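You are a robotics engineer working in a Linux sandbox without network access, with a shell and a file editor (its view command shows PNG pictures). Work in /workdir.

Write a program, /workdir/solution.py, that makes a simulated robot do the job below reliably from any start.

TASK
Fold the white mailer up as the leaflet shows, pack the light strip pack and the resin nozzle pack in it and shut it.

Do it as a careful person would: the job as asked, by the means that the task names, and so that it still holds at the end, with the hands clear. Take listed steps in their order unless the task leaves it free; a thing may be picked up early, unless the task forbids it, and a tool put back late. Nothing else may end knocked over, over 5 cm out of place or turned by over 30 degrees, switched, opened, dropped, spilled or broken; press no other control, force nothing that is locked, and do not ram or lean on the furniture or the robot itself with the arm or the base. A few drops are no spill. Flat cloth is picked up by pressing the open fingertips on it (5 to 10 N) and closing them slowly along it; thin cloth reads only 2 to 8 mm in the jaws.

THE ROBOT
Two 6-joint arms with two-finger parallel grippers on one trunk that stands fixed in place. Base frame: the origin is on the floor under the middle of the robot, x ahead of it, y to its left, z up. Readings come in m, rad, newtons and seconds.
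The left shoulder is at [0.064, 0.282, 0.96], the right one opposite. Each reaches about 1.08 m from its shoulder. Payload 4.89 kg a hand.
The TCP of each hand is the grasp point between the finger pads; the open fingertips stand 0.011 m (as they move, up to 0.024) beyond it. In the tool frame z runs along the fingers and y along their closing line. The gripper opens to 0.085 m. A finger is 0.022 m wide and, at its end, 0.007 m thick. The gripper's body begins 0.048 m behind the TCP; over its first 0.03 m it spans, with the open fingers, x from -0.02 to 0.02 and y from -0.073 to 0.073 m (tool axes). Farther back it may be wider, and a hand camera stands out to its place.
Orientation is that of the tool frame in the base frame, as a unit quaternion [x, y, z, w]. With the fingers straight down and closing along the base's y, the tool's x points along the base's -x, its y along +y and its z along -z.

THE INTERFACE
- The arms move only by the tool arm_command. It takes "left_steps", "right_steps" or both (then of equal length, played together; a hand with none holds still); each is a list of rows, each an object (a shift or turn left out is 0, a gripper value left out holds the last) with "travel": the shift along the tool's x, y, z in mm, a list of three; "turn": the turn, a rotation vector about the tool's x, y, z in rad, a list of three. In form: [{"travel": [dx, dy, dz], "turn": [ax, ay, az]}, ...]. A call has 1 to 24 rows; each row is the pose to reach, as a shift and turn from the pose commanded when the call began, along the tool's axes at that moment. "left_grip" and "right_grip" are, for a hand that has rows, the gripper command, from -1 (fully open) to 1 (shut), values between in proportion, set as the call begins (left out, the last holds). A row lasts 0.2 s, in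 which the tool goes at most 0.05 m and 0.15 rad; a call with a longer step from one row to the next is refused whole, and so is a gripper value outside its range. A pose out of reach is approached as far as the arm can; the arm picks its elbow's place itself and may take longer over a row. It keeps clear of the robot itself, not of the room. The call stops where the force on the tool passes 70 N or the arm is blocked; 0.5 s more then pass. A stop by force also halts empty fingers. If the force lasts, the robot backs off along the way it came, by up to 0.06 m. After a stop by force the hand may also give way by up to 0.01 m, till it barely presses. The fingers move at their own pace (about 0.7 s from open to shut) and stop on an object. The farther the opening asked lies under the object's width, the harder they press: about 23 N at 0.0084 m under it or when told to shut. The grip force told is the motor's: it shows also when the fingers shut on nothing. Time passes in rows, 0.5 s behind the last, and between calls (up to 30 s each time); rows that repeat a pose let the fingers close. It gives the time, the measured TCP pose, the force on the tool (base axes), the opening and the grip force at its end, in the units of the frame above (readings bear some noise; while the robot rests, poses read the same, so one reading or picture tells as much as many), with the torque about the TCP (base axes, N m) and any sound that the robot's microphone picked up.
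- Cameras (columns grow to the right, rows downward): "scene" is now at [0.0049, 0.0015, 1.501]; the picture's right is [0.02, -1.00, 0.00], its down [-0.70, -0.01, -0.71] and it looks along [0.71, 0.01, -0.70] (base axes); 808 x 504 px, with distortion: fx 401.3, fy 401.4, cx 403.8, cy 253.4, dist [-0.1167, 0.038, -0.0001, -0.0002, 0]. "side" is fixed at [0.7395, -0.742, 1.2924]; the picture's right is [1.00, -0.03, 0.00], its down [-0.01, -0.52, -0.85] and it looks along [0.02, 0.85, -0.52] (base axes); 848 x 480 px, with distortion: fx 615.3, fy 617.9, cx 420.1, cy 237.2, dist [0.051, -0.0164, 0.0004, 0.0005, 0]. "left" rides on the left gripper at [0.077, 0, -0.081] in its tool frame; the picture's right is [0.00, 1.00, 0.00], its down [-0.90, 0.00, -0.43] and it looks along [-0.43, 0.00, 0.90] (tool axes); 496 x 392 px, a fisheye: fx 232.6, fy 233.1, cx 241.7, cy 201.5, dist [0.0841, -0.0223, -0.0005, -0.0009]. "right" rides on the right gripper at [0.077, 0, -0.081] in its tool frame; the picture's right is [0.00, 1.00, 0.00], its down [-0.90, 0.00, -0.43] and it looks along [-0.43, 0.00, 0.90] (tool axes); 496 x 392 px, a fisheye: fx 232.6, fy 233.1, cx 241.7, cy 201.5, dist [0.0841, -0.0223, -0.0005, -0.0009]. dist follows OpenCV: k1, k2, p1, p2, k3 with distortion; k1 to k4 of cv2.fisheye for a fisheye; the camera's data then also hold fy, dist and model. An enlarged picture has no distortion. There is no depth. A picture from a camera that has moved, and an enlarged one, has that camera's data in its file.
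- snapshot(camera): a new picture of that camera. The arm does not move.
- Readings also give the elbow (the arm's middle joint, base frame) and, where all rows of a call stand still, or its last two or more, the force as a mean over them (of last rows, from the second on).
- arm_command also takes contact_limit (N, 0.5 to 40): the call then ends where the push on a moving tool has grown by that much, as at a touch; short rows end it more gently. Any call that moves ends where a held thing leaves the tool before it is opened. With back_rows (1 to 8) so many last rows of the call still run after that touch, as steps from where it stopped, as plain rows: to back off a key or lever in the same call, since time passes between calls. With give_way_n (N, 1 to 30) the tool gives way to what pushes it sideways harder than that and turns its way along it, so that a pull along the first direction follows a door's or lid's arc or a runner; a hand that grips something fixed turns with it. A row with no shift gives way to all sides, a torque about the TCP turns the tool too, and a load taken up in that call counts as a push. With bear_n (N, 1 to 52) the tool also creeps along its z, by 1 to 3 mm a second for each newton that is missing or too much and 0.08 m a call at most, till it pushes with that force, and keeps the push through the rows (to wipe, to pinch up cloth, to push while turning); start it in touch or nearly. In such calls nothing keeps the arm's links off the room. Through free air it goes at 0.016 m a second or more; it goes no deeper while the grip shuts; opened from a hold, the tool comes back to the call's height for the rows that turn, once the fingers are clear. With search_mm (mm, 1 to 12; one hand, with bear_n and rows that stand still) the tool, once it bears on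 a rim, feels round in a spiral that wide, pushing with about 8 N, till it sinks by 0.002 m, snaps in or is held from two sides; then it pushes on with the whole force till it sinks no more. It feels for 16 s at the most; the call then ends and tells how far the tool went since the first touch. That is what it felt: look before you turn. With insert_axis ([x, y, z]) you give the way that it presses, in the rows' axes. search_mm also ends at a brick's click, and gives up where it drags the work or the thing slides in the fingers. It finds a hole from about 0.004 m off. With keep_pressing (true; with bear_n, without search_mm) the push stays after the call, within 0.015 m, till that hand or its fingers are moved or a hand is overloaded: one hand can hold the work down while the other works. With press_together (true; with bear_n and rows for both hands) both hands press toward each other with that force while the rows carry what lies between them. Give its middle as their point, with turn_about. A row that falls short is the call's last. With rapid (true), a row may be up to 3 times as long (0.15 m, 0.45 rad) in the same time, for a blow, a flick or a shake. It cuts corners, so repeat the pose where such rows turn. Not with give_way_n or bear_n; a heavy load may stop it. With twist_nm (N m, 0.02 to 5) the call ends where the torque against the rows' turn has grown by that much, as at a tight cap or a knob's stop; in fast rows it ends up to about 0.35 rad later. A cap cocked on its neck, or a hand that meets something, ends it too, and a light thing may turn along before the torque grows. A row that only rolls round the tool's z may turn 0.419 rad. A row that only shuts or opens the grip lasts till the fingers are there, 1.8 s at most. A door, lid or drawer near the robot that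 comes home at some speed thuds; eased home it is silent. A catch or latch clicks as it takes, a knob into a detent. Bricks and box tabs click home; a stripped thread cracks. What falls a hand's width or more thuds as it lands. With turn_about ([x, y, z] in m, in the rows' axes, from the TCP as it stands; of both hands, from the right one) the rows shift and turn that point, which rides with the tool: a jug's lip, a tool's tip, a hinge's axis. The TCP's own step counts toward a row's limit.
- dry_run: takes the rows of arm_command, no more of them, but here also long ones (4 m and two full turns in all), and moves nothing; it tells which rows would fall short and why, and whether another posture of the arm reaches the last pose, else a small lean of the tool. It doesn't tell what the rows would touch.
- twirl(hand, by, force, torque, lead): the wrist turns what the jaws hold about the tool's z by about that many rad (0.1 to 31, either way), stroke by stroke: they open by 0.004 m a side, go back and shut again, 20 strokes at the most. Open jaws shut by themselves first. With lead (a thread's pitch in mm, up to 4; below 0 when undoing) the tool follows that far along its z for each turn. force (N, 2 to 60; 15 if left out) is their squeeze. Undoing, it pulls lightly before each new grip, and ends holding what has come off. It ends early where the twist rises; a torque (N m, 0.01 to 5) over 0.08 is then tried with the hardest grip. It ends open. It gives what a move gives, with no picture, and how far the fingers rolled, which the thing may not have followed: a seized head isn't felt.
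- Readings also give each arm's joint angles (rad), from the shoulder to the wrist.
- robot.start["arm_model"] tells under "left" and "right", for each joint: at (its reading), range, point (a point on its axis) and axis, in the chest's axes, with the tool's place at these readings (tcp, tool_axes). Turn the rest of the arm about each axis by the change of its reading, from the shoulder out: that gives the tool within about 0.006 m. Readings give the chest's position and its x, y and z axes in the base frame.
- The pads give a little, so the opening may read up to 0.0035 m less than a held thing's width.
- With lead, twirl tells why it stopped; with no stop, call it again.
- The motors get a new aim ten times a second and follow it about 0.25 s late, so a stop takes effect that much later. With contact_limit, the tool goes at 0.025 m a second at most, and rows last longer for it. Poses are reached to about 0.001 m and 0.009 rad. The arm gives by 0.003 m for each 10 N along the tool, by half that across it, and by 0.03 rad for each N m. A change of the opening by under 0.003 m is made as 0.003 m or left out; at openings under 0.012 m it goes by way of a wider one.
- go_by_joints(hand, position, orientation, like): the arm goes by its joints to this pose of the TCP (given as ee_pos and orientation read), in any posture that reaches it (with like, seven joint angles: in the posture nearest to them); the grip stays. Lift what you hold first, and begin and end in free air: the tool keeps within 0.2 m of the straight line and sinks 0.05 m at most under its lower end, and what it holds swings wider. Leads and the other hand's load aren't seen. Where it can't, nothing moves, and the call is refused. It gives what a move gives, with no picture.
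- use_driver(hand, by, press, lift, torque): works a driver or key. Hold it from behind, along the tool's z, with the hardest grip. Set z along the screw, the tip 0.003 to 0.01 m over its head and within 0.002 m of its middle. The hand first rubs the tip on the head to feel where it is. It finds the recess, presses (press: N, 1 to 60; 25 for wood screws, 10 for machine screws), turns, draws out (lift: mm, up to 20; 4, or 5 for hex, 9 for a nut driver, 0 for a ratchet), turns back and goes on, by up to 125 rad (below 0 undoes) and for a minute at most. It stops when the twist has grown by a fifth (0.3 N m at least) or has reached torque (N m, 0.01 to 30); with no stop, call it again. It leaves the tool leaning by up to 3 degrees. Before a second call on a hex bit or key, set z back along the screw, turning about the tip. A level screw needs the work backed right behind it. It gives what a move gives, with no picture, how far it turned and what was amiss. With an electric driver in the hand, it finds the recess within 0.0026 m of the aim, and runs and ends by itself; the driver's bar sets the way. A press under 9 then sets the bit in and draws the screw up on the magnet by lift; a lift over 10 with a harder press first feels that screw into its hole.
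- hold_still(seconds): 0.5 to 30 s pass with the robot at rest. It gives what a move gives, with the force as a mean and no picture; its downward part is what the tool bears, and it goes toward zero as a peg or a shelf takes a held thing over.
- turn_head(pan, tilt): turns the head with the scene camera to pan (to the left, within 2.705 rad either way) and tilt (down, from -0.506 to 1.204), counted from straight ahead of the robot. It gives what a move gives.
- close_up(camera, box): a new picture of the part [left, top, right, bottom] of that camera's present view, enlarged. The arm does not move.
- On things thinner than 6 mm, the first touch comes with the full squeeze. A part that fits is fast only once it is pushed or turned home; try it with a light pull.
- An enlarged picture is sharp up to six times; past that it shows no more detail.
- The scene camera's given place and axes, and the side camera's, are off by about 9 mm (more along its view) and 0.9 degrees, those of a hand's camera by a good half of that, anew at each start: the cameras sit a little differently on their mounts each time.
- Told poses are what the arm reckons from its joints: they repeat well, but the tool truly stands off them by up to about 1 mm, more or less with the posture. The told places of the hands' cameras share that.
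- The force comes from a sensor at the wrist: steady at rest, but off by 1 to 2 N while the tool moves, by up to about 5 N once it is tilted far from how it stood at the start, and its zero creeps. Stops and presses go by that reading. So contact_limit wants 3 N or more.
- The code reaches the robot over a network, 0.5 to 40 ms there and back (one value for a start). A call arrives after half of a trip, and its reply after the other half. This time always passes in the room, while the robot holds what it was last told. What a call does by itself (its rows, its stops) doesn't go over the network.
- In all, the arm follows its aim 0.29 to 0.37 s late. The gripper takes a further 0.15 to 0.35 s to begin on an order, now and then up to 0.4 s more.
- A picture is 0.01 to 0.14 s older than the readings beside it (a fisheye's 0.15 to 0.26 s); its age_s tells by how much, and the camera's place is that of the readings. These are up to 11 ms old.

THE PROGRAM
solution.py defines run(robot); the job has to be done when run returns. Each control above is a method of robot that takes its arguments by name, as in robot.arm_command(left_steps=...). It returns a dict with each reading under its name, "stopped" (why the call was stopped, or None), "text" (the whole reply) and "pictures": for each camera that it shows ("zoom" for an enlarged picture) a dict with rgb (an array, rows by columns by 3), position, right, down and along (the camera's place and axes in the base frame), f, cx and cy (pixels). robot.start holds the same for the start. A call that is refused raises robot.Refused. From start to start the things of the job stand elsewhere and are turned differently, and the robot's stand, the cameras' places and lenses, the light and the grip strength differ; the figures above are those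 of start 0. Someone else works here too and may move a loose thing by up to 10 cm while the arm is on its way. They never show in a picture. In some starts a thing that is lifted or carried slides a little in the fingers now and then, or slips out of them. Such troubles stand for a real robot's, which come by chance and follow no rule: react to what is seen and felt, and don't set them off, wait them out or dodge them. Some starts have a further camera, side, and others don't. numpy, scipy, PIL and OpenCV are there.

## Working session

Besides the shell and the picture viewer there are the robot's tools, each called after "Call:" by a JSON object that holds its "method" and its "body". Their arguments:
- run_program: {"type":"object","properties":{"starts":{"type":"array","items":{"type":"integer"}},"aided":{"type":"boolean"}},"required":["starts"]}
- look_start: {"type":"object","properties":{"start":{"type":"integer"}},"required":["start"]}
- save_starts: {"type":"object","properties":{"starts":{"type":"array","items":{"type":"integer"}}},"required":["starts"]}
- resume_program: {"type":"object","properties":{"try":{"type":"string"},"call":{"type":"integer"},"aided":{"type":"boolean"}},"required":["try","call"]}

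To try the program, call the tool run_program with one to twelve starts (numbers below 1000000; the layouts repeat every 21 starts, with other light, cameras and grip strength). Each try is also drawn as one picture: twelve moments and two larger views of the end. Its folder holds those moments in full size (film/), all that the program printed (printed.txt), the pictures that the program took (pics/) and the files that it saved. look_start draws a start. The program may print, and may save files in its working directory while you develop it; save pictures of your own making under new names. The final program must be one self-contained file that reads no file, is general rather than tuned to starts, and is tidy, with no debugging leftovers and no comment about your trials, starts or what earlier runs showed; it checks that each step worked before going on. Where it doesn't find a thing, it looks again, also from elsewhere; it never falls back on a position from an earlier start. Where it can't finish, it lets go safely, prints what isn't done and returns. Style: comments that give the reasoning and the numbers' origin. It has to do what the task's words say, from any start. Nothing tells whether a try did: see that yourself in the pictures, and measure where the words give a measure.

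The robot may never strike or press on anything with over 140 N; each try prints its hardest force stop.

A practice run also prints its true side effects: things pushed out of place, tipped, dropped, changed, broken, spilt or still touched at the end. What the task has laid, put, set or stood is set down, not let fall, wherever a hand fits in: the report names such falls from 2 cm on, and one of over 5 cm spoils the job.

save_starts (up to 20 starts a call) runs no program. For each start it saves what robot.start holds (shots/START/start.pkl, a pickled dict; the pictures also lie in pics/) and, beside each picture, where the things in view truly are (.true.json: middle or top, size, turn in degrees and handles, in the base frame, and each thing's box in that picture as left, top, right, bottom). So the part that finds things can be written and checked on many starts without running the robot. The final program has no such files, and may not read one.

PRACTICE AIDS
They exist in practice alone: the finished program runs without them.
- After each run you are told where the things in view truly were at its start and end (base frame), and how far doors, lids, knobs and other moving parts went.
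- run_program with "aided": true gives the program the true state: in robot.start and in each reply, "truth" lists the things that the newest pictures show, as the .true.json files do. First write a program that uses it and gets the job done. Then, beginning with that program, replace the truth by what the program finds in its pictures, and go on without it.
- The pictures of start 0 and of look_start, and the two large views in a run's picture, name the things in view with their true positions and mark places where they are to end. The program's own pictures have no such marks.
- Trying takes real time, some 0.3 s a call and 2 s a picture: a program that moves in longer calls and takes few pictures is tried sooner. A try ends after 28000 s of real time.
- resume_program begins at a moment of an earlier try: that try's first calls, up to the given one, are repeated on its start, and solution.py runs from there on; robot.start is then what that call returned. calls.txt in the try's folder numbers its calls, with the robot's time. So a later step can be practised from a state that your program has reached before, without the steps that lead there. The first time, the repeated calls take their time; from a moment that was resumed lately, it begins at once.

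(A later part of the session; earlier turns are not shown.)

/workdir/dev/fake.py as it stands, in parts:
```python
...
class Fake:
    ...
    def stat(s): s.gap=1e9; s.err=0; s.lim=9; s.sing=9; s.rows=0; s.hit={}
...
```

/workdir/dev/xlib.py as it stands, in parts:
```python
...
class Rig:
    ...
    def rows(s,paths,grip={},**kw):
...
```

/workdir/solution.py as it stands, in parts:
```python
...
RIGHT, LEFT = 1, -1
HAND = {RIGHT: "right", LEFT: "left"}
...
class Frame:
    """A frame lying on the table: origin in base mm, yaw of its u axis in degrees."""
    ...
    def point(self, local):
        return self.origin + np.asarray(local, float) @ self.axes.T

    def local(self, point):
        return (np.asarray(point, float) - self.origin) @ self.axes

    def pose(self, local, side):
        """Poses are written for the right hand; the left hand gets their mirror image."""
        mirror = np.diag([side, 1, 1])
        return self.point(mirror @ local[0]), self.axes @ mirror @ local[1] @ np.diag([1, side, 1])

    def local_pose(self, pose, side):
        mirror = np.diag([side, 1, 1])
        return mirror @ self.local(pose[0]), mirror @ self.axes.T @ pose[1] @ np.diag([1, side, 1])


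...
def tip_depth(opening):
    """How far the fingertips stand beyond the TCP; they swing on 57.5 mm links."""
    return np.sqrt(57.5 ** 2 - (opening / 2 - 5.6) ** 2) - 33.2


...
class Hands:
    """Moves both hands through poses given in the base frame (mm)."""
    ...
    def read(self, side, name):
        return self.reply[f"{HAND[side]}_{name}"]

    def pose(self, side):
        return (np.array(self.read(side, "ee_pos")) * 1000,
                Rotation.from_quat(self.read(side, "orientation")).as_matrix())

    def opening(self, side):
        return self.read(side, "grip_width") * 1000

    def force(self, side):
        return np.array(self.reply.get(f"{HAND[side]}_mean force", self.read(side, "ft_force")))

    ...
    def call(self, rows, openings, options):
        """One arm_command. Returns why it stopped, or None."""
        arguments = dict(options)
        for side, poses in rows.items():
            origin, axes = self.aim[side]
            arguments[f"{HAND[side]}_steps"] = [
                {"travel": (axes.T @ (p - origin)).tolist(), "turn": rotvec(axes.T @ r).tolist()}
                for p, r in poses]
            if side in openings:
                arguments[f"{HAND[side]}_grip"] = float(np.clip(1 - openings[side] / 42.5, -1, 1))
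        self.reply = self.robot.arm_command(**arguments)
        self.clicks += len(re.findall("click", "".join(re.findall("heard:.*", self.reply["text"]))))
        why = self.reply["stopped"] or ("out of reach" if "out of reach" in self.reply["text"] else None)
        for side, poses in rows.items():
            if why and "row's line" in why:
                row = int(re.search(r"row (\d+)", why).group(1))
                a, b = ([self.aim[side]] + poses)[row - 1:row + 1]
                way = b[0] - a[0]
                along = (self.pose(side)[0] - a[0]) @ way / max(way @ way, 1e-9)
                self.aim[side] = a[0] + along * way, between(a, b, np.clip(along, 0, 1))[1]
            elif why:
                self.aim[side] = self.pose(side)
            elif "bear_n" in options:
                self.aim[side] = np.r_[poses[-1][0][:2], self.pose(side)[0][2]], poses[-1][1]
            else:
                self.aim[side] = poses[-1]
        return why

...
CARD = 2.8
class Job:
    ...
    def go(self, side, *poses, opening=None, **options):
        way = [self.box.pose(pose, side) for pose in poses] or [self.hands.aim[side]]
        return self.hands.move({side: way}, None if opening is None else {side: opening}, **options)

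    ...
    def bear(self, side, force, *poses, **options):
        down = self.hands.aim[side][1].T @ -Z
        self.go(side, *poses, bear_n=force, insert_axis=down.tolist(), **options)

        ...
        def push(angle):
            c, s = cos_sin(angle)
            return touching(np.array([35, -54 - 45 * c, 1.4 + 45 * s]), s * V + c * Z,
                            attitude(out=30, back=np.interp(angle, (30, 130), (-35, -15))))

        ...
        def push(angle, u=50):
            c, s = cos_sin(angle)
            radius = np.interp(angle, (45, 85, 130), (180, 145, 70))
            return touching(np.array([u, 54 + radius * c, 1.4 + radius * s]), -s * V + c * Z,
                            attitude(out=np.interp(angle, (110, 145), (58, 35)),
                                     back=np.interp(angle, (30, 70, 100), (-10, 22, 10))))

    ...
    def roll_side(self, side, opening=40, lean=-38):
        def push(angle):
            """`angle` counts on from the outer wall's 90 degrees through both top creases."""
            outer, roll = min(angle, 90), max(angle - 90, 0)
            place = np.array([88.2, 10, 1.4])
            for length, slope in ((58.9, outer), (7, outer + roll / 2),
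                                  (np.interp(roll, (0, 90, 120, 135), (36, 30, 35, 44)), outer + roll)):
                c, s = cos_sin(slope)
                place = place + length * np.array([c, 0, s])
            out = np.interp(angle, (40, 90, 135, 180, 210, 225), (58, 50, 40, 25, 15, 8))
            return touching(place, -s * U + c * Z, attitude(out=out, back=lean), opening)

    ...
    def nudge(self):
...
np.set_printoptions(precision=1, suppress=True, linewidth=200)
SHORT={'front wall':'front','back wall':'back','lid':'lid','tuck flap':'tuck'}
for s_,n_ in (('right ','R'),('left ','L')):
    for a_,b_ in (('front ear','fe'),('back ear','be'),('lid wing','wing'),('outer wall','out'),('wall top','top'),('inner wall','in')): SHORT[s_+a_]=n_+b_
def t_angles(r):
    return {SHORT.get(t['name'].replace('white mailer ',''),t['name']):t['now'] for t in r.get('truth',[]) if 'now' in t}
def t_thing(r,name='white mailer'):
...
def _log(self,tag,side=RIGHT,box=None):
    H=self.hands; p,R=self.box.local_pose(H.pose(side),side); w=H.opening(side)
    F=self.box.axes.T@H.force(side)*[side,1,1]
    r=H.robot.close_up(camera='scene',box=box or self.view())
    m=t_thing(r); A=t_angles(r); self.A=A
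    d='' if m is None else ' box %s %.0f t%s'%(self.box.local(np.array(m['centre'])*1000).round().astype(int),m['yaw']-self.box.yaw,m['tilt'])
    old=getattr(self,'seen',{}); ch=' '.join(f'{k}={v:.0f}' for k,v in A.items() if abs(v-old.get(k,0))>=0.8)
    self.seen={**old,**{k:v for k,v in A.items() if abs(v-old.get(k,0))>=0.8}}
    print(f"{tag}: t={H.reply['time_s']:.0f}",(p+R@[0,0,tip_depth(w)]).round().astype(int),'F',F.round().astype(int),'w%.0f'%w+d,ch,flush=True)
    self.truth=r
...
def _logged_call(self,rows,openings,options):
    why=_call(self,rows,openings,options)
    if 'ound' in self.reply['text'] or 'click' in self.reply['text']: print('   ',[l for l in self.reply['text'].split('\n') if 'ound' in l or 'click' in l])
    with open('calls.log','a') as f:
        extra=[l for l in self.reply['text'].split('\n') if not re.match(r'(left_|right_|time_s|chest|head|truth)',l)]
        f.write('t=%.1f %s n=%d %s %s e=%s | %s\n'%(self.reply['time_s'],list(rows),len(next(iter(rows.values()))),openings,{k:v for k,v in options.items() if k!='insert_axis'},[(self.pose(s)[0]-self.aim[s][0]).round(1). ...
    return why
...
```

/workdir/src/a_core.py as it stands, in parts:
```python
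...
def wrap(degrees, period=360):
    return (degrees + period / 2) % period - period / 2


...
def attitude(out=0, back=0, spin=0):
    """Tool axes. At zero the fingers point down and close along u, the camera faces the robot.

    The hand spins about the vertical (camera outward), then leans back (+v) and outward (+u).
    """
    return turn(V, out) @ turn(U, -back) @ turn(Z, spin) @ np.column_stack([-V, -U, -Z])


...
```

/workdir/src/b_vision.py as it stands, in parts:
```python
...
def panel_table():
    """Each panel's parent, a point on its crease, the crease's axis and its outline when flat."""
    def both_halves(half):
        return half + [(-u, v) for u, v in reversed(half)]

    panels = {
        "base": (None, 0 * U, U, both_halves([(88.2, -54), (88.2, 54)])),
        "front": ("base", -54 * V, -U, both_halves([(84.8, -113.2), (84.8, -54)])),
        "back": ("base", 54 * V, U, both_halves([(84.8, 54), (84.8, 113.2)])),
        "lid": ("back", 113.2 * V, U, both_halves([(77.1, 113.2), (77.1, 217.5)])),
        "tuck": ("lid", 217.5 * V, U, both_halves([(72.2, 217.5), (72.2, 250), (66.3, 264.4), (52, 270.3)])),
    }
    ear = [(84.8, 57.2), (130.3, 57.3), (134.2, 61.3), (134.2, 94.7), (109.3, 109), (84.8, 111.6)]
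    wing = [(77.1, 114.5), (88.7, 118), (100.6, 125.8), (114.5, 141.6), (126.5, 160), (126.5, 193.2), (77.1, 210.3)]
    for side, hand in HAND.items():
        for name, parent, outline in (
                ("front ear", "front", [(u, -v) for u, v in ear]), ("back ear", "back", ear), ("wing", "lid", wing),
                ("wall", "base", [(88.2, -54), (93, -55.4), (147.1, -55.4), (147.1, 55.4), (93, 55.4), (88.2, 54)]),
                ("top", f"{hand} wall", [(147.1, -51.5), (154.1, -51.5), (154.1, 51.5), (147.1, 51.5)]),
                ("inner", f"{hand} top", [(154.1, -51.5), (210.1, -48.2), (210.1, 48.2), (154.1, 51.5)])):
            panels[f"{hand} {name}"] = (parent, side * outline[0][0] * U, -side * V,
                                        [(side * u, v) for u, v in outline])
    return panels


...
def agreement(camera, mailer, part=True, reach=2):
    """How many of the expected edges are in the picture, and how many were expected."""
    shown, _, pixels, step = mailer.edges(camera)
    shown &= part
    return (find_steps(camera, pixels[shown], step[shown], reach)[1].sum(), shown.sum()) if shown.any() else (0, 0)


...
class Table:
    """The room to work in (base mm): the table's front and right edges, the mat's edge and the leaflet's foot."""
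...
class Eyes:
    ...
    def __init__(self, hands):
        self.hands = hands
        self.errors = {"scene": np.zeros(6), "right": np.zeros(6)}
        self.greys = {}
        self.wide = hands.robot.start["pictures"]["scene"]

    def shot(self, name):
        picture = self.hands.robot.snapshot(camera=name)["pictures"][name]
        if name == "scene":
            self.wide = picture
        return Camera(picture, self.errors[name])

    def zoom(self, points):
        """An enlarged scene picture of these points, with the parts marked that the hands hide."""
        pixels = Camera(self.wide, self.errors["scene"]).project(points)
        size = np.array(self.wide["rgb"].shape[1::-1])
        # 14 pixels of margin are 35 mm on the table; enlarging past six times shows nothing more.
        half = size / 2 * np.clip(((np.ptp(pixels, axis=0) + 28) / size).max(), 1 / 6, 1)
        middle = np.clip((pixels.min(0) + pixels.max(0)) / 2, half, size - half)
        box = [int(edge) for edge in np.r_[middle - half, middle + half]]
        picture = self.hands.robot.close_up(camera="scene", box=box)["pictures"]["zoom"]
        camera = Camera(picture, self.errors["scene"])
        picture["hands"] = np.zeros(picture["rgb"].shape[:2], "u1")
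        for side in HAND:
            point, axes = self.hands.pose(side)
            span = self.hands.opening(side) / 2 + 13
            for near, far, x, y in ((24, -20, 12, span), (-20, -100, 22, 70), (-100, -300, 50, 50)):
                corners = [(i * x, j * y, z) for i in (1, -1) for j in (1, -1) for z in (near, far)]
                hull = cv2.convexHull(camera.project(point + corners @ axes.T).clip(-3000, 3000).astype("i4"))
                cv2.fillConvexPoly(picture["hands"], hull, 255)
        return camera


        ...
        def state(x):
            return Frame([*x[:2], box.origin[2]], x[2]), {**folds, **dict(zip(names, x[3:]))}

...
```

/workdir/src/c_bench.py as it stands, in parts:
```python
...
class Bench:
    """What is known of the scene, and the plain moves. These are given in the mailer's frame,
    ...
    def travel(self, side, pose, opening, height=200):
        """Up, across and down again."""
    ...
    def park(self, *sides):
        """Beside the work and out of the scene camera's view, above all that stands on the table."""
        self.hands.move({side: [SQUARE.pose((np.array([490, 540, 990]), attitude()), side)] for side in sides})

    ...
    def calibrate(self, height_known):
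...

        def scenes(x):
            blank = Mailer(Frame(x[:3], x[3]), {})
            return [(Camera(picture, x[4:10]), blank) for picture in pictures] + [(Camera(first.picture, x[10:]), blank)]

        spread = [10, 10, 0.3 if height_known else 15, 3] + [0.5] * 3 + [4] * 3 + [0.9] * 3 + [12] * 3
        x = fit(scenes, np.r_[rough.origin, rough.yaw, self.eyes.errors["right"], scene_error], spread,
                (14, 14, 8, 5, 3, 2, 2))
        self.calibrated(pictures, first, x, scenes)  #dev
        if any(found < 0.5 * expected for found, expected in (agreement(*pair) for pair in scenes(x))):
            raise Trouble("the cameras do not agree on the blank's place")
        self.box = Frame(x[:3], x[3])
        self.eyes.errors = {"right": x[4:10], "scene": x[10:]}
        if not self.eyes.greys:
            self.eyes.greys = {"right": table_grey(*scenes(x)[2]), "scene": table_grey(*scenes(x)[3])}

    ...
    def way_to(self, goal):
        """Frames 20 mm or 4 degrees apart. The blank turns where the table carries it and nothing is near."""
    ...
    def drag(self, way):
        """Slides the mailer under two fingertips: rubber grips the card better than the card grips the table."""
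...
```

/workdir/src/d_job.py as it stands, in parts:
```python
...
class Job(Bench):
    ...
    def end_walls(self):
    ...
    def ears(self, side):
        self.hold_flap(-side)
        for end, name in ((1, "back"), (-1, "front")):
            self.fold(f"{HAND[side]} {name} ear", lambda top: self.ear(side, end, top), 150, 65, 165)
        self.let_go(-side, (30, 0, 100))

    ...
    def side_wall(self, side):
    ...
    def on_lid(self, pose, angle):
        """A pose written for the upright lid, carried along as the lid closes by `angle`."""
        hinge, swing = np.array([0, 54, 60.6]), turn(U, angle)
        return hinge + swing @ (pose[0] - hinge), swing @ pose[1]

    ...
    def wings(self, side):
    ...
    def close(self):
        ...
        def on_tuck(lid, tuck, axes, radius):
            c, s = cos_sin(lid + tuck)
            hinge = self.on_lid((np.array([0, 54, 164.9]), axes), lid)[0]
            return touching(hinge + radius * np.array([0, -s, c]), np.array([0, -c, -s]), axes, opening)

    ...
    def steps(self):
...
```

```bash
                                  (np.interp(roll, (0, 90, 120, 135), (36, 30, 35, 44)), outer + roll)):
                c, s = cos_sin(slope)
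                place = place + length * np.array([c, 0, s])
            out = np.interp(angle, (40, 90, 135, 180, 210, 225), (58, 50, 40, 25, 15, 8))
            return touching(place, -s * U + c * Z, attitude(out=out, back=-38), 40)

        first = min(30, self.folds[f"{HAND[side]} wall"] - 9)
        start = push(first)
        self.travel(side, (start[0] + [45, 0, 20], start[1]), 40, height=170)
        self.go(side, start, step=20)
        self.go(side, *map(push, np.r_[np.linspace(first, 90, 5), np.linspace(90, 225, 13)]), step=7, still=2)
        self.log('rolled', side)  #dev

    def latch(self, side):
        axes = attitude(back=-38)
        self.go(side, tips_at((69.6, 18, 20), axes, 40), step=4, still=2)
        self.go(side, tips_at((79, 18, 19), axes, 22), opening=22, step=3, still=2)
        self.go(side, tips_at((84.7, 18, 25), axes, 12), opening=12, step=3, still=4)
        self.go(side, self.here(side, (0, 0, -18)), step=2, contact_limit=6)
        self.log('touch', side)  #dev
        self.hands.clicks = 0
        for width in (9.3, 8.5, 10, 9, 8, 9.5):
            self.go(side, opening=width, still=6)
            self.bear(side, 25, still=10)
            self.log('w %.1f g%.1f clicks %d' % (width, self.hands.read(side, 'grip_force'), self.hands.clicks), side)  #dev
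            if self.hands.clicks >= 2:
                break
            self.bear(side, 5, opening=13, still=8)

    # ---- the packs

    def inboard(self):
        """The whole box stands on the table, and far enough from the trunk for the hands to lean over it."""
        self.bring_to(max(690, self.table.front + 58))

    def packed(self, name):
        """Whether the head sees the pack's colour through the box's mouth."""
        mouth = self.box.point([(-76, -50, 61), (76, -50, 61), (76, 50, 61), (-76, 50, 61)])
        camera = self.eyes.zoom(mouth)
        inside = np.zeros(camera.picture["rgb"].shape[:2], "u1")
        cv2.fillConvexPoly(inside, camera.project(mouth).astype("i4"), 1)
        share = (printed(camera, name, self.eyes.greys["scene"]) & inside).sum() / inside.sum()
        print('share', name, round(share, 3))  #dev
        return share > 0.04

    def pack_in(self, name):
        self.inboard()
        if self.packed(name):
            return
        second = any(self.packed(other) for other in PACK_HUES if other != name)
        if second:
            self.nudge()
        self.pick(name, self.find_pack(name))
        axes, u = attitude(back=-15), -20 if second else 19
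        point, held = self.here(RIGHT)
        # Low over the table, round the lid's wing, and up only beside the wall.
        clear = max(point[0], 235)
        self.carry((np.array([clear, *point[1:]]), held), tips_at((clear, -8, 34), axes, 48),
                   tips_at((175, -8, 34), axes, 48))
        self.pack_under_hand(name, self.box.origin[2] + 25)  #dev
        self.look()
        self.carry(tips_at((175, -8, 84), axes, 48), tips_at((u, -8, 84), axes, 48))
        self.carry(tips_at((u, 3, 84), axes, 48), tips_at((u, 5, 42), axes, 48), step=12)
        self.set_down()
        self.pack_under_hand(name, self.box.origin[2] + CARD)  #dev
        self.go(RIGHT, tips_at((235, -8, 110), axes))
        self.look()
        if not self.packed(name):
            raise Trouble(f"the {name} is not in the box")

    def nudge(self):
        """The open hand fits only into the middle of the box, so the first pack is pushed aside."""
        axes = attitude(back=-15)
        self.travel(RIGHT, tips_at((-24, 5, 32), axes), 0, height=120)
        if not self.go(RIGHT, tips_at((-24, 5, 9), axes), step=4, contact_limit=5):
            self.go(RIGHT, tips_at((10, 5, 9), axes), step=4, still=2, contact_limit=8)
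        self.go(RIGHT, self.here(RIGHT, (-4, 0, 3)), self.here(RIGHT, (-4, 0, 80)), step=15)
        self.go(RIGHT, tips_at((235, -8, 110), axes))

    # ---- steps 6 and 7

    def on_lid(self, pose, angle):
        """A pose written for the upright lid, carried along as the lid closes by `angle`."""
        hinge, swing = np.array([0, 54, 60.6]), turn(U, angle)
        return hinge + swing @ (pose[0] - hinge), swing @ pose[1]

    def hold_tuck(self, side):
        axes = attitude(back=-5, spin=90)
        grip = tips_at((20, 54, 183), axes)
        lid = self.folds["back"] + self.folds["lid"] - 90
        astride = self.on_lid(grip, lid)[0], axes
        self.travel(side, (astride[0] + [0, 6, 45], axes), 70, height=astride[0][2] + 45)
        self.go(side, astride, step=15)
        self.go(side, opening=0, still=5)
        if self.hands.opening(side) < 1.5:
            raise Trouble("the tuck flap is not in the jaws")
        self.go(side, *[(self.on_lid(grip, a)[0], axes) for a in np.linspace(lid, 0, 4)], step=8)
        self.bear(side, 12, still=6, keep_pressing=True)
        self.folds.update(lid=-2, tuck=4)
        self.look("lid")

    def wings(self, side):
        self.inboard()
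        self.look("lid")
        self.hold_tuck(-side)
        self.fold(f"{HAND[side]} wing", lambda top: self.wing(side, top), 152, 80, 165)
        self.open_jaws(-side, 50)
        self.go(-side, self.here(-side, (0, 0, 60)), self.here(-side, (170, -60, 70)))
        self.folds.update(lid=-8, tuck=0)

    def wing(self, side, top):
        def push(angle):
            c, s = cos_sin(angle)
            axes = turn(Z, np.interp(angle, (0, 90, 150), (15, -15, -45))) @ attitude(out=65)
            return touching(np.array([77.1 + 36 * c, 54 - 36 * s, 118]), -s * U - c * V, axes)

        start = push(-40)
        self.travel(side, (start[0] + [60, 10, 20], start[1]), 0, height=170)
        self.go(side, start, step=20)
        self.go(side, *map(push, np.linspace(-40, 90, 10)), step=6)
        self.go(side, *map(push, np.linspace(90, top, 6)), step=5, still=3)
        self.log('wing over', side)  #dev
        self.hands.wait(10)
        self.go(side, *map(push, np.linspace(top, 65, 8)), step=8)
        self.go(side, self.here(side, (70, -10, 20)))

    def close(self):
        self.inboard()
        self.look("lid", "tuck")
        self.travel(LEFT, tips_at((91, -3, 74), attitude(out=32, spin=90), 70), 70, height=130)
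        self.press(LEFT, 25)
        self.look()
        if self.folds["tuck"] < 30:
            self.hold_tuck(RIGHT)
            self.bend_tuck(RIGHT)
        self.shut(RIGHT)
        self.go(RIGHT, self.here(RIGHT, (200, 0, 100)))
        self.let_go(LEFT, (120, 0, 80))
        self.folds.update(lid=90, tuck=90)
        self.hands.wait(10)
        self.look("lid")
        if self.folds["lid"] < 86:
            raise Trouble("the lid is not shut")

    def bend_tuck(self, side, top=102):
        def pose(angle):
            hinge, swing = np.array([20, 54, 164.9]), turn(U, angle)
            return self.on_lid(tips_at(hinge + swing @ (18 * Z), swing @ attitude(back=-5, spin=90)), -20 * angle / top)

        self.hands.aim[side] = self.hands.pose(side)
        self.go(side, *map(pose, np.linspace(0, top, 12)), step=15)
        self.log('tuck bent', side)  #dev
        self.hands.wait(10)
        self.go(side, *map(pose, np.linspace(top, top - 55, 6)), step=15)
        self.open_jaws(side, 24)
        point, axes = self.here(side)
        self.go(side, (point - 50 * axes[:, 2], axes), step=15)
        self.folds.update(lid=-11, tuck=49)
        self.log('tuck rests', side)  #dev

    def shut(self, side, opening=34, bend=114):
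        def on_tuck(lid, tuck, axes, radius):
            c, s = cos_sin(lid + tuck)
            hinge = self.on_lid((np.array([0, 54, 164.9]), axes), lid)[0]
            return touching(hinge + radius * np.array([0, -s, c]), np.array([0, -c, -s]), axes, opening)

        def astride(lid, tuck, lean):
            """One fingertip on the tuck and one on the lid."""
            axes = attitude(back=lean, spin=90)
            point = on_tuck(lid, tuck, axes, 30)[0]
            outside, along_tuck = turn(U, lid) @ V, turn(U, lid + tuck) @ Z
            rear = point + axes @ [0, -opening / 2, tip_depth(opening)]
            gap = (rear - [0, 54, 60.6]) @ outside - CARD / 2
            return point - along_tuck * gap / (along_tuck @ outside), axes

        def on_top(lid, lean):
            rear = self.on_lid((np.array([0, 54 + CARD / 2, 134]), axes), lid)[0]
            return tips_at(rear, attitude(back=lean, spin=90), opening, -opening / 2)

        axes = attitude(spin=90)
        self.travel(side, on_tuck(-8, 15, axes, 36), opening, height=240)
        self.go(side, *[on_tuck(lid, tuck, axes, 34) for lid, tuck in np.linspace((-8, 15), (8, bend), 10)], step=6)
        self.log('tuck down', side)  #dev
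        self.go(side, *[astride(lid, bend, min(0, 38 - lid)) for lid in np.linspace(8, 68, 13)], step=6, still=2)
        self.log('lid 68', side)  #dev
        self.go(side, *[on_top(*pair) for pair in np.linspace((68, -30), (72, 0), 5)], step=5, still=2)
        self.go(side, *[on_top(*pair) for pair in np.linspace((72, 0), (86, 5), 4)], step=5, still=2)
        self.log('lid 86', side)  #dev
        self.go(side, on_top(93, 5), step=2, contact_limit=15, still=2)
        self.hands.wait(10)
        self.go(side, self.here(side, (0, 0, 25)), step=5)

    def steps(self):
        return [("lay the blank at the table's edge", self.lay_out),
                ("fold the front and back walls", self.end_walls),
                *[(f"fold the {HAND[side]} ears", partial(self.ears, side)) for side in HAND],
                *[(f"fold and lock the {HAND[side]} wall", partial(self.side_wall, side)) for side in HAND],
                *[(f"pack the {name}", partial(self.pack_in, name)) for name in PACK_HUES],
                *[(f"fold the lid's {HAND[side]} wing", partial(self.wings, side)) for side in HAND],
                ("shut the lid", self.close)]


def run(robot):
    job = Job(robot)
    steps = job.steps()
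    steps = job.resumed(steps)  #dev
    troubles = 0
    while steps:
        name, step = steps[0]
        try:
            job.begins(name)  #dev
            step()
            steps, troubles = steps[1:], 0
        except (Trouble, robot.Refused) as trouble:
            troubles += 1
            print(f"While trying to {name}: {trouble}.")
            job.troubled()  #dev
            job.withdraw()
            if troubles > 3:
                print("Not done:", "; ".join(name for name, _ in steps))
                return
    job.park(*HAND)
    print("The mailer is folded, packed and shut.")
E
sed -i 's/^import re$/import re\nfrom functools import partial/' src/a_core.py
```

```text
(no output)
```

```bash
cd /workdir; head -5 runs/037_start1/calls.txt | cut -c1-200; tail -3 runs/036_start18/calls.txt | cut -c1-200; sed -i 's/self.wide = hands.robot.start\["pictures"\]\["scene"\]/self.wide = None/' src/b_vision.py
cat > dev/aid.py <<'E'


# ================================ development hooks ================================
import pickle, time
np.set_printoptions(precision=1, suppress=True, linewidth=200)
RESUME = None
QUIET = False
SHORT = {'front wall': 'front', 'back wall': 'back', 'lid': 'lid', 'tuck flap': 'tuck'}
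for s_ in ('right ', 'left '):
    for a_, b_ in (('front ear', 'front ear'), ('back ear', 'back ear'), ('lid wing', 'wing'), ('outer wall', 'wall'), ('wall top', 'top'), ('inner wall', 'inner')):
        SHORT[s_ + a_] = s_ + b_
def ab(n): return n if ' ' not in n else n[0].upper() + {'front ear': 'fe', 'back ear': 'be', 'wing': 'wing', 'wall': 'out', 'top': 'top', 'inner': 'in'}[n.split(' ', 1)[1]]
def t_angles(T): return {SHORT[t['name'][13:]]: t['now'] for t in T if 'now' in t and t['name'][13:] in SHORT}
def t_thing(T, name='white mailer'):
    for t in T:
        if t['name'] == name: return t
class Proxy:
    def __init__(s, r): s.r = r; s.start = r.start; s.Refused = r.Refused; s.n = 0; s.T = r.start.get('truth', []); s.t0 = time.time()
    def __getattr__(s, k):
        f = getattr(s.r, k)
        def g(**a):
            s.n += 1; r = f(**a)
            if k in ('snapshot', 'close_up'): s.T = r.get('truth', [])
            return r
        return g
def note(*a):
    with open('full.log', 'a') as f: print(*a, file=f)
def keep(kind, **d):
    with open('data.pkl', 'ab') as f: pickle.dump((kind, d), f)
def slim(p):
    p = {k: v for k, v in p.items() if k != 'white'}
    p['rgb'] = cv2.imencode('.png', p['rgb'])[1]
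    if 'hands' in p: p['hands'] = cv2.imencode('.png', p['hands'])[1]
    return p
def truth_text(self, box):
    T = self.hands.robot.T; m = t_thing(T); A = t_angles(T)
    d = '' if m is None else ' box %s %.0f t%s' % (box.local(np.array(m['centre']) * 1000).round().astype(int), wrap(m['yaw'] - box.yaw), m['tilt'])
    old = getattr(self, 'old', {}); ch = {k: v for k, v in A.items() if abs(v - old.get(k, 0)) >= 1.5}
    self.old = {**old, **ch}
    return d + ' ' + ' '.join(f'{ab(k)}={v:.0f}' for k, v in ch.items())
def _log(self, tag, side=RIGHT):
    H = self.hands; p, R = self.box.local_pose(H.pose(side), side); w = H.opening(side)
    F = self.box.axes.T @ H.force(side) * [side, 1, 1]
    if not QUIET: self.eyes.zoom(self.box.point([(-200, -110, 0), (200, 110, 220)]))
    note(f"  {tag}: #{H.robot.n} t={H.reply['time_s']:.0f}", (p + R @ [0, 0, tip_depth(w)]).round().astype(int), 'F', F.round().astype(int), 'w%.0f' % w + ('' if QUIET else truth_text(self, self.box)))
def _seen(self, camera, creases, box, folds, share):
    T = self.hands.robot.T; A = t_angles(T)
    keep('look', n=self.hands.robot.n, pic=slim(camera.picture), error=self.eyes.errors['scene'], box=(self.box.origin, self.box.yaw), folds=dict(self.folds), creases=creases, truth=T)
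    err = ' '.join(f'{ab(k)}:{folds[k]:.0f}/{A.get(k, np.nan):.0f}' for k in folds if k in creases or abs(folds[k] - A.get(k, folds[k])) > 5)
    note(f'  look #{self.hands.robot.n} {share:.2f} moved', self.box.local(box.origin)[:2].round().astype(int), '%.1f' % (box.yaw - self.box.yaw), '|' + truth_text(self, box), '|', err)
def _calibrated(self, pictures, first, x, scenes):
    keep('cal', pics=[slim(p) for p in pictures], first=slim(first.picture), x=x, truth=self.hands.robot.T)
    note('  calibrated', x[:4], np.round(x[4:], 2).tolist(), ['%.2f' % (a / max(b, 1)) for a, b in (agreement(*p) for p in scenes(x))], truth_text(self, Frame(x[:3], x[3])))
def _pack_seen(self, camera, name, height, found):
    t = t_thing(self.hands.robot.T, name); H = self.hands
    keep('pack', n=H.robot.n, pic=slim(camera.picture), error=self.eyes.errors['right'], name=name, height=height, grey=self.eyes.greys['right'], truth=t, pose=H.pose(RIGHT))
    s = '' if t is None else 'true %s %.0f t%s' % (self.box.local(np.array(t['centre']) * 1000).round(), wrap(t['yaw'] - self.box.yaw - 90, 180), t['tilt'])
    note(f'  {name} #{H.robot.n}', s, ['%.1f %s %.0f' % (m, self.box.local(f.origin)[:2], wrap(f.yaw - self.box.yaw, 180)) for m, f in found[:2]])
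def _begins(self, name):
    H = self.hands; e = self.eyes
    st = dict(name=name, n=H.robot.n, box=(self.box.origin, self.box.yaw), folds=self.folds, table=self.table and vars(self.table), errors=e.errors, greys=e.greys,
              wide=e.wide and {**{k: v for k, v in e.wide.items() if k != 'white'}, 'rgb': e.wide['rgb'].shape}, aim=H.aim, old=getattr(self, 'old', {}))
    pickle.dump(st, open('state_%d.pkl' % H.robot.n, 'wb'))
    note(f"== {name} #{H.robot.n} t={H.reply['time_s']:.0f} real {time.time() - H.robot.t0:.0f}", st['table'] and {k: round(v) for k, v in st['table'].items()} if 'front and' in name else '')
def _resumed(self, steps):
    if not RESUME: return steps
    st = pickle.loads(RESUME); self.hands.robot.n = st['n']; self.box = Frame(*st['box']); self.folds = st['folds']; self.old = st['old']
    if st['table']: self.table = Table.__new__(Table); vars(self.table).update(st['table'])
    e = self.eyes; e.errors = st['errors']; e.greys = st['greys']; e.wide = st['wide'] and {**st['wide'], 'rgb': np.zeros(st['wide']['rgb'], 'u1')}; self.hands.aim = st['aim']
    return steps[[n for n, _ in steps].index(st['name']):]
def _troubled(self):
    import traceback, sys
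    note('TROUBLE', sys.exc_info()[1], [f'{f.name}:{f.lineno}' for f in traceback.extract_tb(sys.exc_info()[2])][1:])
    if self.eyes.wide: self.log('trouble')
    self.count = getattr(self, 'count', 0) + 1
    if self.count > MAX_TROUBLES: raise SystemExit
MAX_TROUBLES = 1
Bench.log = _log; Bench.seen = _seen; Bench.calibrated = _calibrated; Bench.pack_seen = _pack_seen; Bench.begins = _begins; Bench.resumed = _resumed; Bench.troubled = _troubled
Bench.touched = lambda self, h: note('  table felt at %.1f' % h)
_call = Hands.call
def _logged_call(self, rows, openings, options):
    why = _call(self, rows, openings, options)
    heard = re.findall('heard:.*', self.reply['text'])
    if heard: note('    #%d' % self.robot.n, heard)
    with open('calls.log', 'a') as f:
        extra = [l for l in self.reply['text'].split('\n') if not re.match(r'(left_|right_|time_s|chest|head|truth|(left|right) joints allow)', l)]
        f.write('#%d t=%.1f %s n=%d %s %s e=%s F=%s | %s\n' % (self.robot.n, self.reply['time_s'], list(rows), len(next(iter(rows.values()))), openings, {k: v for k, v in options.items() if k != 'insert_axis'},
                [(self.pose(s)[0] - self.aim[s][0]).round(1).tolist() for s in rows], [self.force(s).round().tolist() for s in HAND], ' '.join(extra)[:400]))
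    return why
Hands.call = _logged_call
_run = run
def run(robot):
    p = Proxy(robot)
    try: _run(p)
    except SystemExit: pass
    note('END #%d real %.0f' % (p.n, time.time() - p.t0))
E
cat > dev/build.py <<'E'
"""build.py final | dev [NAME=VALUE ...] [state.pkl] [extra.py]"""
import sys,glob
src=''.join(open(f).read() for f in sorted(glob.glob('/workdir/src/*.py')))
if sys.argv[1]=='final': src=''.join(l for l in src.splitlines(True) if not l.rstrip().endswith('#dev'))
else:
    src+=open('/workdir/dev/aid.py').read()
    for a in sys.argv[2:]:
        if a.endswith('.pkl'): src+='RESUME = %r\n'%open(a,'rb').read()
        elif a.endswith('.py'): src+=open('/workdir/dev/'+a).read()
        else: src+=a+'\n'
open('/workdir/solution.py','w').write(src)
compile(src,'solution.py','exec')
E
cat > dev/fk2.py <<'E'
"""Kinematic run of the stages with a fake robot."""
import sys; sys.path.insert(0,'/workdir/dev')
import fake, numpy as np, glob, types
ns={}; exec(''.join(open(f).read() for f in sorted(glob.glob('/workdir/src/*.py'))),ns)
B=ns['Bench']; J=ns['Job']; Frame=ns['Frame']
def log(self,tag,side=1):
    r=self.hands.robot
    if r.err>0.0005 or r.gap<25 or r.lim<0.15 or r.sing<0.15 or VERB: print('  %-22s gap %4.0f err %4.1f lim %.2f sing %.2f'%(tag,r.gap,r.err*1000,r.lim,r.sing))
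    r.stat()
VERB=len(sys.argv)>2
B.log=log; B.look=lambda s,*c: log(s,'look@'+sys._getframe(1).f_code.co_name); B.touched=lambda s,h:None
ns['Hands'].opening=lambda s,side: max(3,s.read(side,'grip_width')*1000)
for front,y in eval(sys.argv[1]):
    print('FRONT',front,y)
    j=J(fake.Fake()); j.table=types.SimpleNamespace(front=front,left=y+245,back=front+440,right=y-435)
    j.box=Frame([front+22,y,730],-90); j.park(1,-1)
    j.overbend=lambda side,push,end,top: j.go(side,push(146),push(110),push(70))
    j.end_walls(); j.ears(1); j.ears(-1)
    for s in (1,-1):
        try: j.side_wall(s)
        except ns['Trouble'] as e: print(e)
    j.folds.update(front=90,back=90); j.drag(j.way_to(Frame([max(690,front+58),y,730],-90))); j.park(1)
    j.nudge(); j.log('nudge'); j.wings(1); j.wings(-1); j.close(); j.park(1,-1); j.log('end')
E
python3 dev/fk2.py "((590,0),(690,0),(640,-111))"
```

```text
1 0.1 s snapshot
2 3.2 s arm_command
3 3.2 s snapshot
4 3.2 s snapshot
5 3.3 s close_up
420 713.9 s arm_command
421 734.4 s hold_still
422 734.5 s close_up
FRONT 590 0
  touch                  gap   23 err  0.1 lim 0.82 sing 0.96
FRONT 690 0
  touch                  gap   23 err  0.1 lim 1.07 sing 0.97
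  tuck down              gap   77 err  0.8 lim -0.03 sing 0.96
FRONT 640 -111
  touch                  gap   23 err  0.1 lim 1.05 sing 0.94
```

```bash
cd /workdir; python3 - <<'E'
p='src/d_job.py'; s=open(p).read()
s=s.replace('''        axes = attitude(spin=90)
        self.travel(side, on_tuck(-8, 15, axes, 36), opening, height=240)
        self.go(side, *[on_tuck(lid, tuck, axes, 34) for lid, tuck in np.linspace((-8, 15), (8, bend), 10)], step=6)
''','''        way = [on_tuck(lid, tuck, attitude(back=lean, spin=90), 34)
               for lid, tuck, lean in np.linspace((-8, 15, -8), (8, bend, 0), 10)]
        self.travel(side, way[0], opening, height=240)
        self.go(side, *way, step=6)
''')
s=s.replace('''            hinge = self.on_lid((np.array([0, 54, 164.9]), axes), lid)[0]
''','''            hinge = self.on_lid((np.array([0, 54, 164.9]), axes), lid)[0]
''').replace('''self.on_lid((np.array([0, 54 + CARD / 2, 134]), axes), lid)[0]''','''self.on_lid((np.array([0, 54 + CARD / 2, 134]), np.eye(3)), lid)[0]''')
open(p,'w').write(s)
E
python3 dev/fk2.py "((690,0),)"; python3 dev/build.py dev
```

```text
FRONT 690 0
  touch                  gap   23 err  0.1 lim 1.07 sing 0.97
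```

Call:
{"method": "run_program", "body": {"starts": [6], "aided": true}}

```text
start 6: the program ran to its end; ended at 303 s after 176 calls; force stops 1, the hardest at 70 N; side effects: mailer left inner is still touched; picture: runs/038_start6/film.png
truly, at the start (base frame, m): white mailer middle [0.749, -0.057, 0.731], turned -85.0 degrees; light strip pack middle [0.735, -0.316, 0.738], turned -42.0 degrees; white mailer inside top [0.753, -0.056, 0.733], turned -85.0 degrees; resin nozzle pack middle [0.893, -0.248, 0.738], turned -79.0 degrees; white mailer left front ear middle [0.657, 0.044, 0.731], turned to -0.0 degrees (shut 90.0, open 0.0); white mailer left wall top middle [0.735, 0.094, 0.731], turned to 0.0 degrees (shut 90.0, open 0.0); white mailer left outer wall middle [0.738, 0.061, 0.731], turned to -0.0 degrees (shut 90.0, open 0.0); white mailer left inner wall middle [0.731, 0.126, 0.731], turned to 0.0 degrees (shut 90.0, open 0.0); white mailer front wall middle [0.666, -0.064, 0.731], turned to 0.0 degrees (shut 90.0, open 0.0); white mailer left back ear middle [0.82, 0.059, 0.731], turned to 0.0 degrees (shut 90.0, open 0.0); white mailer back wall middle [0.832, -0.049, 0.731], turned to -0.0 degrees (shut 90.0, open 0.0); white mailer right front ear middle [0.677, -0.173, 0.731], turned to -0.0 degrees (shut 90.0, open 0.0); white mailer left lid wing middle [0.905, 0.057, 0.731], turned to 0.0 degrees (shut 90.0, open 0.0); water bottle cap middle [0.36, -0.7, 1.051], turned 180.0 degrees; white mailer right outer wall middle [0.76, -0.174, 0.731], turned to -0.0 degrees (shut 90.0, open 0.0); water bottle middle [0.36, -0.7, 0.976], turned -180.0 degrees
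truly, at the end (base frame, m): white mailer middle [0.597, 0.002, 0.732], turned -91.0 degrees; light strip pack middle [0.733, -0.32, 0.738], turned 0.0 degrees; white mailer inside top [0.601, 0.002, 0.733], turned -91.0 degrees; resin nozzle pack middle [0.892, -0.28, 0.738], turned 180.0 degrees; white mailer left inner wall middle [0.6, 0.185, 0.731], turned to 0.1 degrees (shut 90.0, open 0.0); white mailer left wall top middle [0.599, 0.153, 0.731], turned to -0.1 degrees (shut 90.0, open 0.0); white mailer left outer wall middle [0.599, 0.12, 0.732], turned to -0.0 degrees (shut 90.0, open 0.0); white mailer left back ear middle [0.68, 0.109, 0.737], turned to 0.1 degrees (shut 90.0, open 0.0); white mailer left front ear middle [0.538, 0.111, 0.759], turned to -1.2 degrees (shut 90.0, open 0.0); white mailer left lid wing middle [0.762, 0.098, 0.754], turned to 0.2 degrees (shut 90.0, open 0.0); white mailer back wall middle [0.68, 0.001, 0.738], turned to 12.0 degrees (shut 90.0, open 0.0); white mailer front wall middle [0.537, 0.003, 0.76], turned to 77.2 degrees (shut 90.0, open 0.0); water bottle cap middle [0.36, -0.7, 1.051], turned 180.0 degrees; white mailer lid middle [0.76, 0.0, 0.754], turned to -0.5 degrees (shut 90.0, open 0.0); water bottle middle [0.36, -0.7, 0.976], turned -180.0 degrees; white mailer tuck flap middle [0.837, -0.001, 0.77], turned to -0.0 degrees (shut 90.0, open 0.0)
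truly, parts that move: white mailer left front ear turns from 90 (shut) to 0 (open) degrees: -0 at the start, -5.5 to -0 on the way, -1.2 at the end; white mailer left wall top turns from 90 (shut) to 0 (open) degrees: 0 at the start, -0.5 to 0 on the way, -0.1 at the end; white mailer left outer wall turns from 90 (shut) to 0 (open) degrees: -0 at the start, -0 to 1.9 on the way, -0 at the end; white mailer left inner wall turns from 90 (shut) to 0 (open) degrees: 0 at the start, -0.3 to 0.1 on the way, 0.1 at the end; white mailer front wall turns from 90 (shut) to 0 (open) degrees: 0 at the start, 0 to 136.6 on the way, 77.2 at the end; white mailer left back ear turns from 90 (shut) to 0 (open) degrees: 0 at the start, 0 to 0.1 on the way, 0.1 at the end; white mailer back wall turns from 90 (shut) to 0 (open) degrees: -0 at the start, -0 to 71.6 on the way, 12 at the end; white mailer right front ear turns from 90 (shut) to 0 (open) degrees: -0 at the start, -5.5 to -0 on the way, -1.2 at the end
While trying to fold the front and back walls: a hand was stopped (stopped in row 7 (right hand): the force on the tool passed its limit at 70 N (the readings are from after the stop); the commanded pose is now the measured one).
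While trying to fold the front and back walls: the mailer is not to be seen.
```

```bash
cd /workdir; cat runs/038_start6/full.log; tail -n 22 runs/038_start6/calls.log | cut -c1-260
```

```text
== lay the blank at the table's edge #0 t=0 real 0 
  look #15 0.91 moved [0 0] 0.0 | box [ -4 -10   1] 1 t0  | 
  calibrated [748.5 -56.3 730.2 275.6] [-0.11, 0.25, -0.05, 4.91, -5.38, 7.2, -0.2, -0.36, -0.96, 1.96, 3.88, 6.37] ['0.94', '0.93', '0.98', '0.99']  box [1 0 1] -1 t0 
  look #17 0.99 moved [0 0] 0.0 | box [1 1 1] -1 t0  | 
  light strip pack #24 true [257. -39.   8.] -48 t0 ['0.7 [257.7 -38.9] -47']
  grip 47.7 7.1: #28 t=33 [260 -37   9] F [0 0 0] w48 box [1 1 1] -1 t0 
  look #35 0.99 moved [0 0] -0.0 | box [1 0 1] -1 t0  | 
  resin nozzle pack #42 true [205. 125.   8.] -85 t0 ['0.5 [203.2 124.6] -84']
  grip 47.7 5.6: #46 t=56 [200 124   9] F [1 0 0] w48 box [1 0 1] -1 t0 
  look #53 0.99 moved [0 0] 0.0 | box [1 0 1] -1 t0  | 
  look #59 0.91 moved [0 0] 0.0 | box [1 0 1] -1 t0  | 
  table felt at 728.3
  look #68 0.99 moved [ 8 10] -0.5 | box [-1 -1  2] -1 t0  | 
  look #74 0.99 moved [0 0] 0.0 | box [-1 -1  2] -1 t0  | 
  table felt at 729.5
  look #82 0.99 moved [2 2] -0.1 | box [0 0 2] 0 t0  | 
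  look #94 0.99 moved [0 1] -0.0 | box [ 0 -1  3] 0 t0  | 
  calibrated [614.9  -1.5 729.4 270.1] [-0.12, 0.37, -0.21, 4.13, -6.05, 8.14, -0.14, -0.43, -1.1, 2.32, 5.47, 6.51] ['0.98', '0.94', '0.98', '0.99']  box [0 0 3] -0 t0 
== fold the front and back walls #94 t=129 real 132 {'left': 287, 'front': 591, 'right': -665, 'back': 1055}
  look #95 0.99 moved [0 0] -0.0 | box [0 0 3] -0 t0  | 
  look #97 0.99 moved [0 0] 0.0 | box [0 0 3] -0 t0  | 
  look #101 0.99 moved [0 0] -0.0 | box [0 0 3] -0 t0  | 
  base up: #106 t=152 [ 33   5 141] F [ 1 -3 -3] w0 box [ 1 38 54] -0 t72 back=72 front=9 Lout=2
  look #117 0.92 moved [1 0] 0.5 | box [0 0 2] -1 t0 back=31 front=1 | back:30/31
TROUBLE a hand was stopped (stopped in row 7 (right hand): the force on the tool passed its limit at 70 N (the readings are from after the stop); the commanded pose is now the measured one) ['end_walls:985', 'fold:943', 'front_wall:1041', 'overbend:1027', 'go:630', 'move:194']
  trouble: #123 t=189 [32 27  3] F [1 0 0] w59 box [0 3 2] -2 t0 front=137 Lfe=-6 Rfe=-6 Lout=0
== fold the front and back walls #128 t=201 real 214 {'left': 287, 'front': 591, 'right': -665, 'back': 1055}
  look #129 0.12 moved [-2  7] 1.4 | box [ 3 32  2] -10 t0 Lfe=-1 | 
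  look #130 0.32 moved [-2 20] -2.3 | box [ 1 20  2] -6 t0  | 
  look #132 0.77 moved [ 0 39] -8.7 | box [1 0 2] 0 t0  | 
  look #138 0.68 moved [0 0] 0.0 | box [0 1 2] 0 t0 front=78 Rfe=-1 | front:2/78
  table felt at 728.3
  look #148 0.22 moved [-3 11] -2.3 | box [-2 -5 12] -3 t10  | 
  look #149 0.66 moved [-2 19] -4.3 | box [ -2 -13  12] -1 t10  | Lfe:18/-1
  look #151 0.53 moved [0 0] -0.1 | box [ -2 -14  12] -1 t10 back=10 | front:89/77 back:-2/10 Rbe:-9/0 Lfe:18/-1 Lout:12/0
  look #152 0.64 moved [-1  2] -0.7 | box [ -1 -15  12] -0 t10  | front:88/77 back:-40/10 lid:-8/-0 Rbe:-36/0 Lbe:-20/0
  table felt at 729.4
  look #161 0.49 moved [-1  2] -0.4 | box [ -1 -16  14] -1 t12  | 
  look #162 0.59 moved [-4  2] -0.3 | box [  2 -16  14] -1 t12  | 
  look #164 0.62 moved [3 0] -0.1 | box [ -1 -16  14] -1 t12 back=12 | front:90/77 back:0/12 lid:-7/-0 Rbe:-24/0 Lbe:-24/0 Lwing:-6/0
  look #170 0.29 moved [ 1 11] -0.2 | box [ -2 -30   3] -0 t0  | front:89/77 back:-0/12 lid:-7/-0 Rbe:-24/0 Lbe:-24/0 Lwing:-6/0
  look #171 0.49 moved [ 0 11] -0.0 | box [ -1 -30   3] -1 t0  | front:53/77 lid:-9/-0 tuck:87/-0 Rbe:-38/0 Lbe:-34/0 Lwing:-7/0 Lout:-10/-0 Ltop:40/-0
  look #173 0.46 moved [ -1 -18] -0.0 | box [0 0 3] -1 t0  | front:89/77 back:1/12 lid:-7/-0 Rbe:-24/0 Lbe:-24/0 Lwing:-6/0
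  look #175 0.16 moved [ 68 124] 125.1 | box [-77 138   3] -126 t0  | front:106/77 back:18/12 lid:130/-0 tuck:8/-0 Rbe:-24/0 Rout:-40/0 Lbe:-24/0 Lwing:12/0
TROUBLE the mailer is not to be seen ['end_walls:988', 'look:711']
  trouble: #176 t=288 [592 -74 372] F [ 0  0 -1] w49 box [ -1 -18   3] -1 t0 
END #176 real 361
#141 t=219.1 [1] n=9 {} {'bear_n': 14, 'keep_pressing': True} e=[[0.9, 0.3, 0.0]] F=[[-2.0, -1.0, 13.0], [-0.0, -0.0, -1.0]] | stops so far: 1, the hardest at 70 N
#142 t=224.6 [1] n=24 {} {'bear_n': 14} e=[[3.6, 0.9, 0.0]] F=[[3.0, -2.0, 16.0], [-0.0, -0.0, -1.0]] | stops so far: 1, the hardest at 70 N
#143 t=226.4 [1] n=6 {} {'bear_n': 14} e=[[3.5, 0.6, 0.0]] F=[[5.0, -1.0, 14.0], [-0.0, -0.0, -1.0]] | stops so far: 1, the hardest at 70 N
#144 t=227.6 [1] n=4 {} {} e=[[0.0, 0.0, 0.0]] F=[[-1.0, -1.0, -1.0], [-1.0, -0.0, -1.0]] | stops so far: 1, the hardest at 70 N stopped in row 4 (right hand): the held thing left the tool; the commanded pose is now the measured one
#145 t=228.7 [1] n=2 {} {} e=[[0.1, -0.2, -0.0]] F=[[-0.0, 0.0, -1.0], [-0.0, -0.0, -1.0]] | stops so far: 1, the hardest at 70 N
#146 t=229.7 [1] n=2 {} {} e=[[-0.3, -0.1, -0.3]] F=[[-0.0, -2.0, -0.0], [-0.0, -0.0, -1.0]] | stops so far: 1, the hardest at 70 N
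#147 t=233.2 [1] n=14 {} {} e=[[-0.7, 0.2, 1.0]] F=[[-1.0, -1.0, -0.0], [-1.0, -0.0, -1.0]] | stops so far: 1, the hardest at 70 N
#150 t=244.8 [1] n=16 {1: 50} {} e=[[-0.7, 0.6, 0.0]] F=[[-0.0, -1.0, 0.0], [-0.0, -0.0, -0.0]] | stops so far: 1, the hardest at 70 N
#153 t=253.4 [1] n=4 {} {} e=[[-0.4, 0.2, 0.2]] F=[[-0.0, -0.0, -0.0], [-0.0, -0.0, -1.0]] | stops so far: 1, the hardest at 70 N
#154 t=255.0 [1] n=7 {} {'contact_limit': 6} e=[[-0.1, 0.6, 0.0]] F=[[-0.0, 0.0, 1.0], [-0.0, -0.0, -1.0]] | stops so far: 1, the hardest at 70 N stopped in row 6 (right hand): the force on the tool changed by as much as was asked; the commanded pose now lies 
#155 t=258.3 [1] n=9 {} {'bear_n': 14, 'keep_pressing': True} e=[[0.7, 0.2, 0.0]] F=[[-1.0, -1.0, 12.0], [-0.0, -0.0, -1.0]] | stops so far: 1, the hardest at 70 N
#156 t=260.2 [1] n=6 {} {'bear_n': 14} e=[[2.4, 1.2, 0.0]] F=[[5.0, -1.0, 14.0], [-0.0, -0.0, -1.0]] | stops so far: 1, the hardest at 70 N
#157 t=261.3 [1] n=4 {} {} e=[[0.0, 0.0, 0.0]] F=[[0.0, 0.0, -0.0], [-0.0, -0.0, -1.0]] | stops so far: 1, the hardest at 70 N stopped in row 4 (right hand): the held thing left the tool; the commanded pose is now the measured one
#158 t=262.3 [1] n=2 {} {} e=[[0.4, 0.1, -0.2]] F=[[-0.0, -0.0, -0.0], [-0.0, -0.0, -1.0]] | stops so far: 1, the hardest at 70 N
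#159 t=263.4 [1] n=2 {} {} e=[[-0.4, -0.1, 0.2]] F=[[-0.0, -1.0, -1.0], [-1.0, -0.0, -1.0]] | stops so far: 1, the hardest at 70 N
#160 t=266.6 [1] n=13 {} {} e=[[-1.7, -1.2, -2.5]] F=[[0.0, -1.0, -1.0], [-0.0, -0.0, -0.0]] | stops so far: 1, the hardest at 70 N
#163 t=278.2 [-1] n=16 {-1: 50} {} e=[[-1.6, -0.5, 0.3]] F=[[0.0, -1.0, -0.0], [0.0, -0.0, -1.0]] | stops so far: 1, the hardest at 70 N
#165 t=279.8 [-1] n=4 {} {} e=[[-2.1, -0.6, 0.9]] F=[[-0.0, -1.0, -1.0], [-0.0, 0.0, -1.0]] | stops so far: 1, the hardest at 70 N
#166 t=281.6 [-1] n=7 {} {'contact_limit': 6} e=[[-2.2, -0.7, 0.0]] F=[[0.0, -1.0, -1.0], [-0.0, 0.0, 1.0]] | stops so far: 1, the hardest at 70 N stopped in row 6 (left hand): the force on the tool changed by as much as was asked; the commanded pose now lies 
#167 t=284.0 [-1] n=9 {} {'bear_n': 30, 'keep_pressing': True} e=[[-2.8, -0.9, 0.0]] F=[[0.0, -1.0, -0.0], [-8.0, 1.0, 25.0]] | stops so far: 1, the hardest at 70 N
#168 t=285.5 [1] n=4 {} {} e=[[-2.3, -1.2, -2.3]] F=[[-0.0, -0.0, -1.0], [-10.0, 1.0, 31.0]] | stops so far: 1, the hardest at 70 N
#169 t=288.0 [1] n=5 {} {} e=[[0.5, 0.2, -0.6]] F=[[-0.0, 0.0, -1.0], [-10.0, 1.0, 31.0]] | stops so far: 1, the hardest at 70 N
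```

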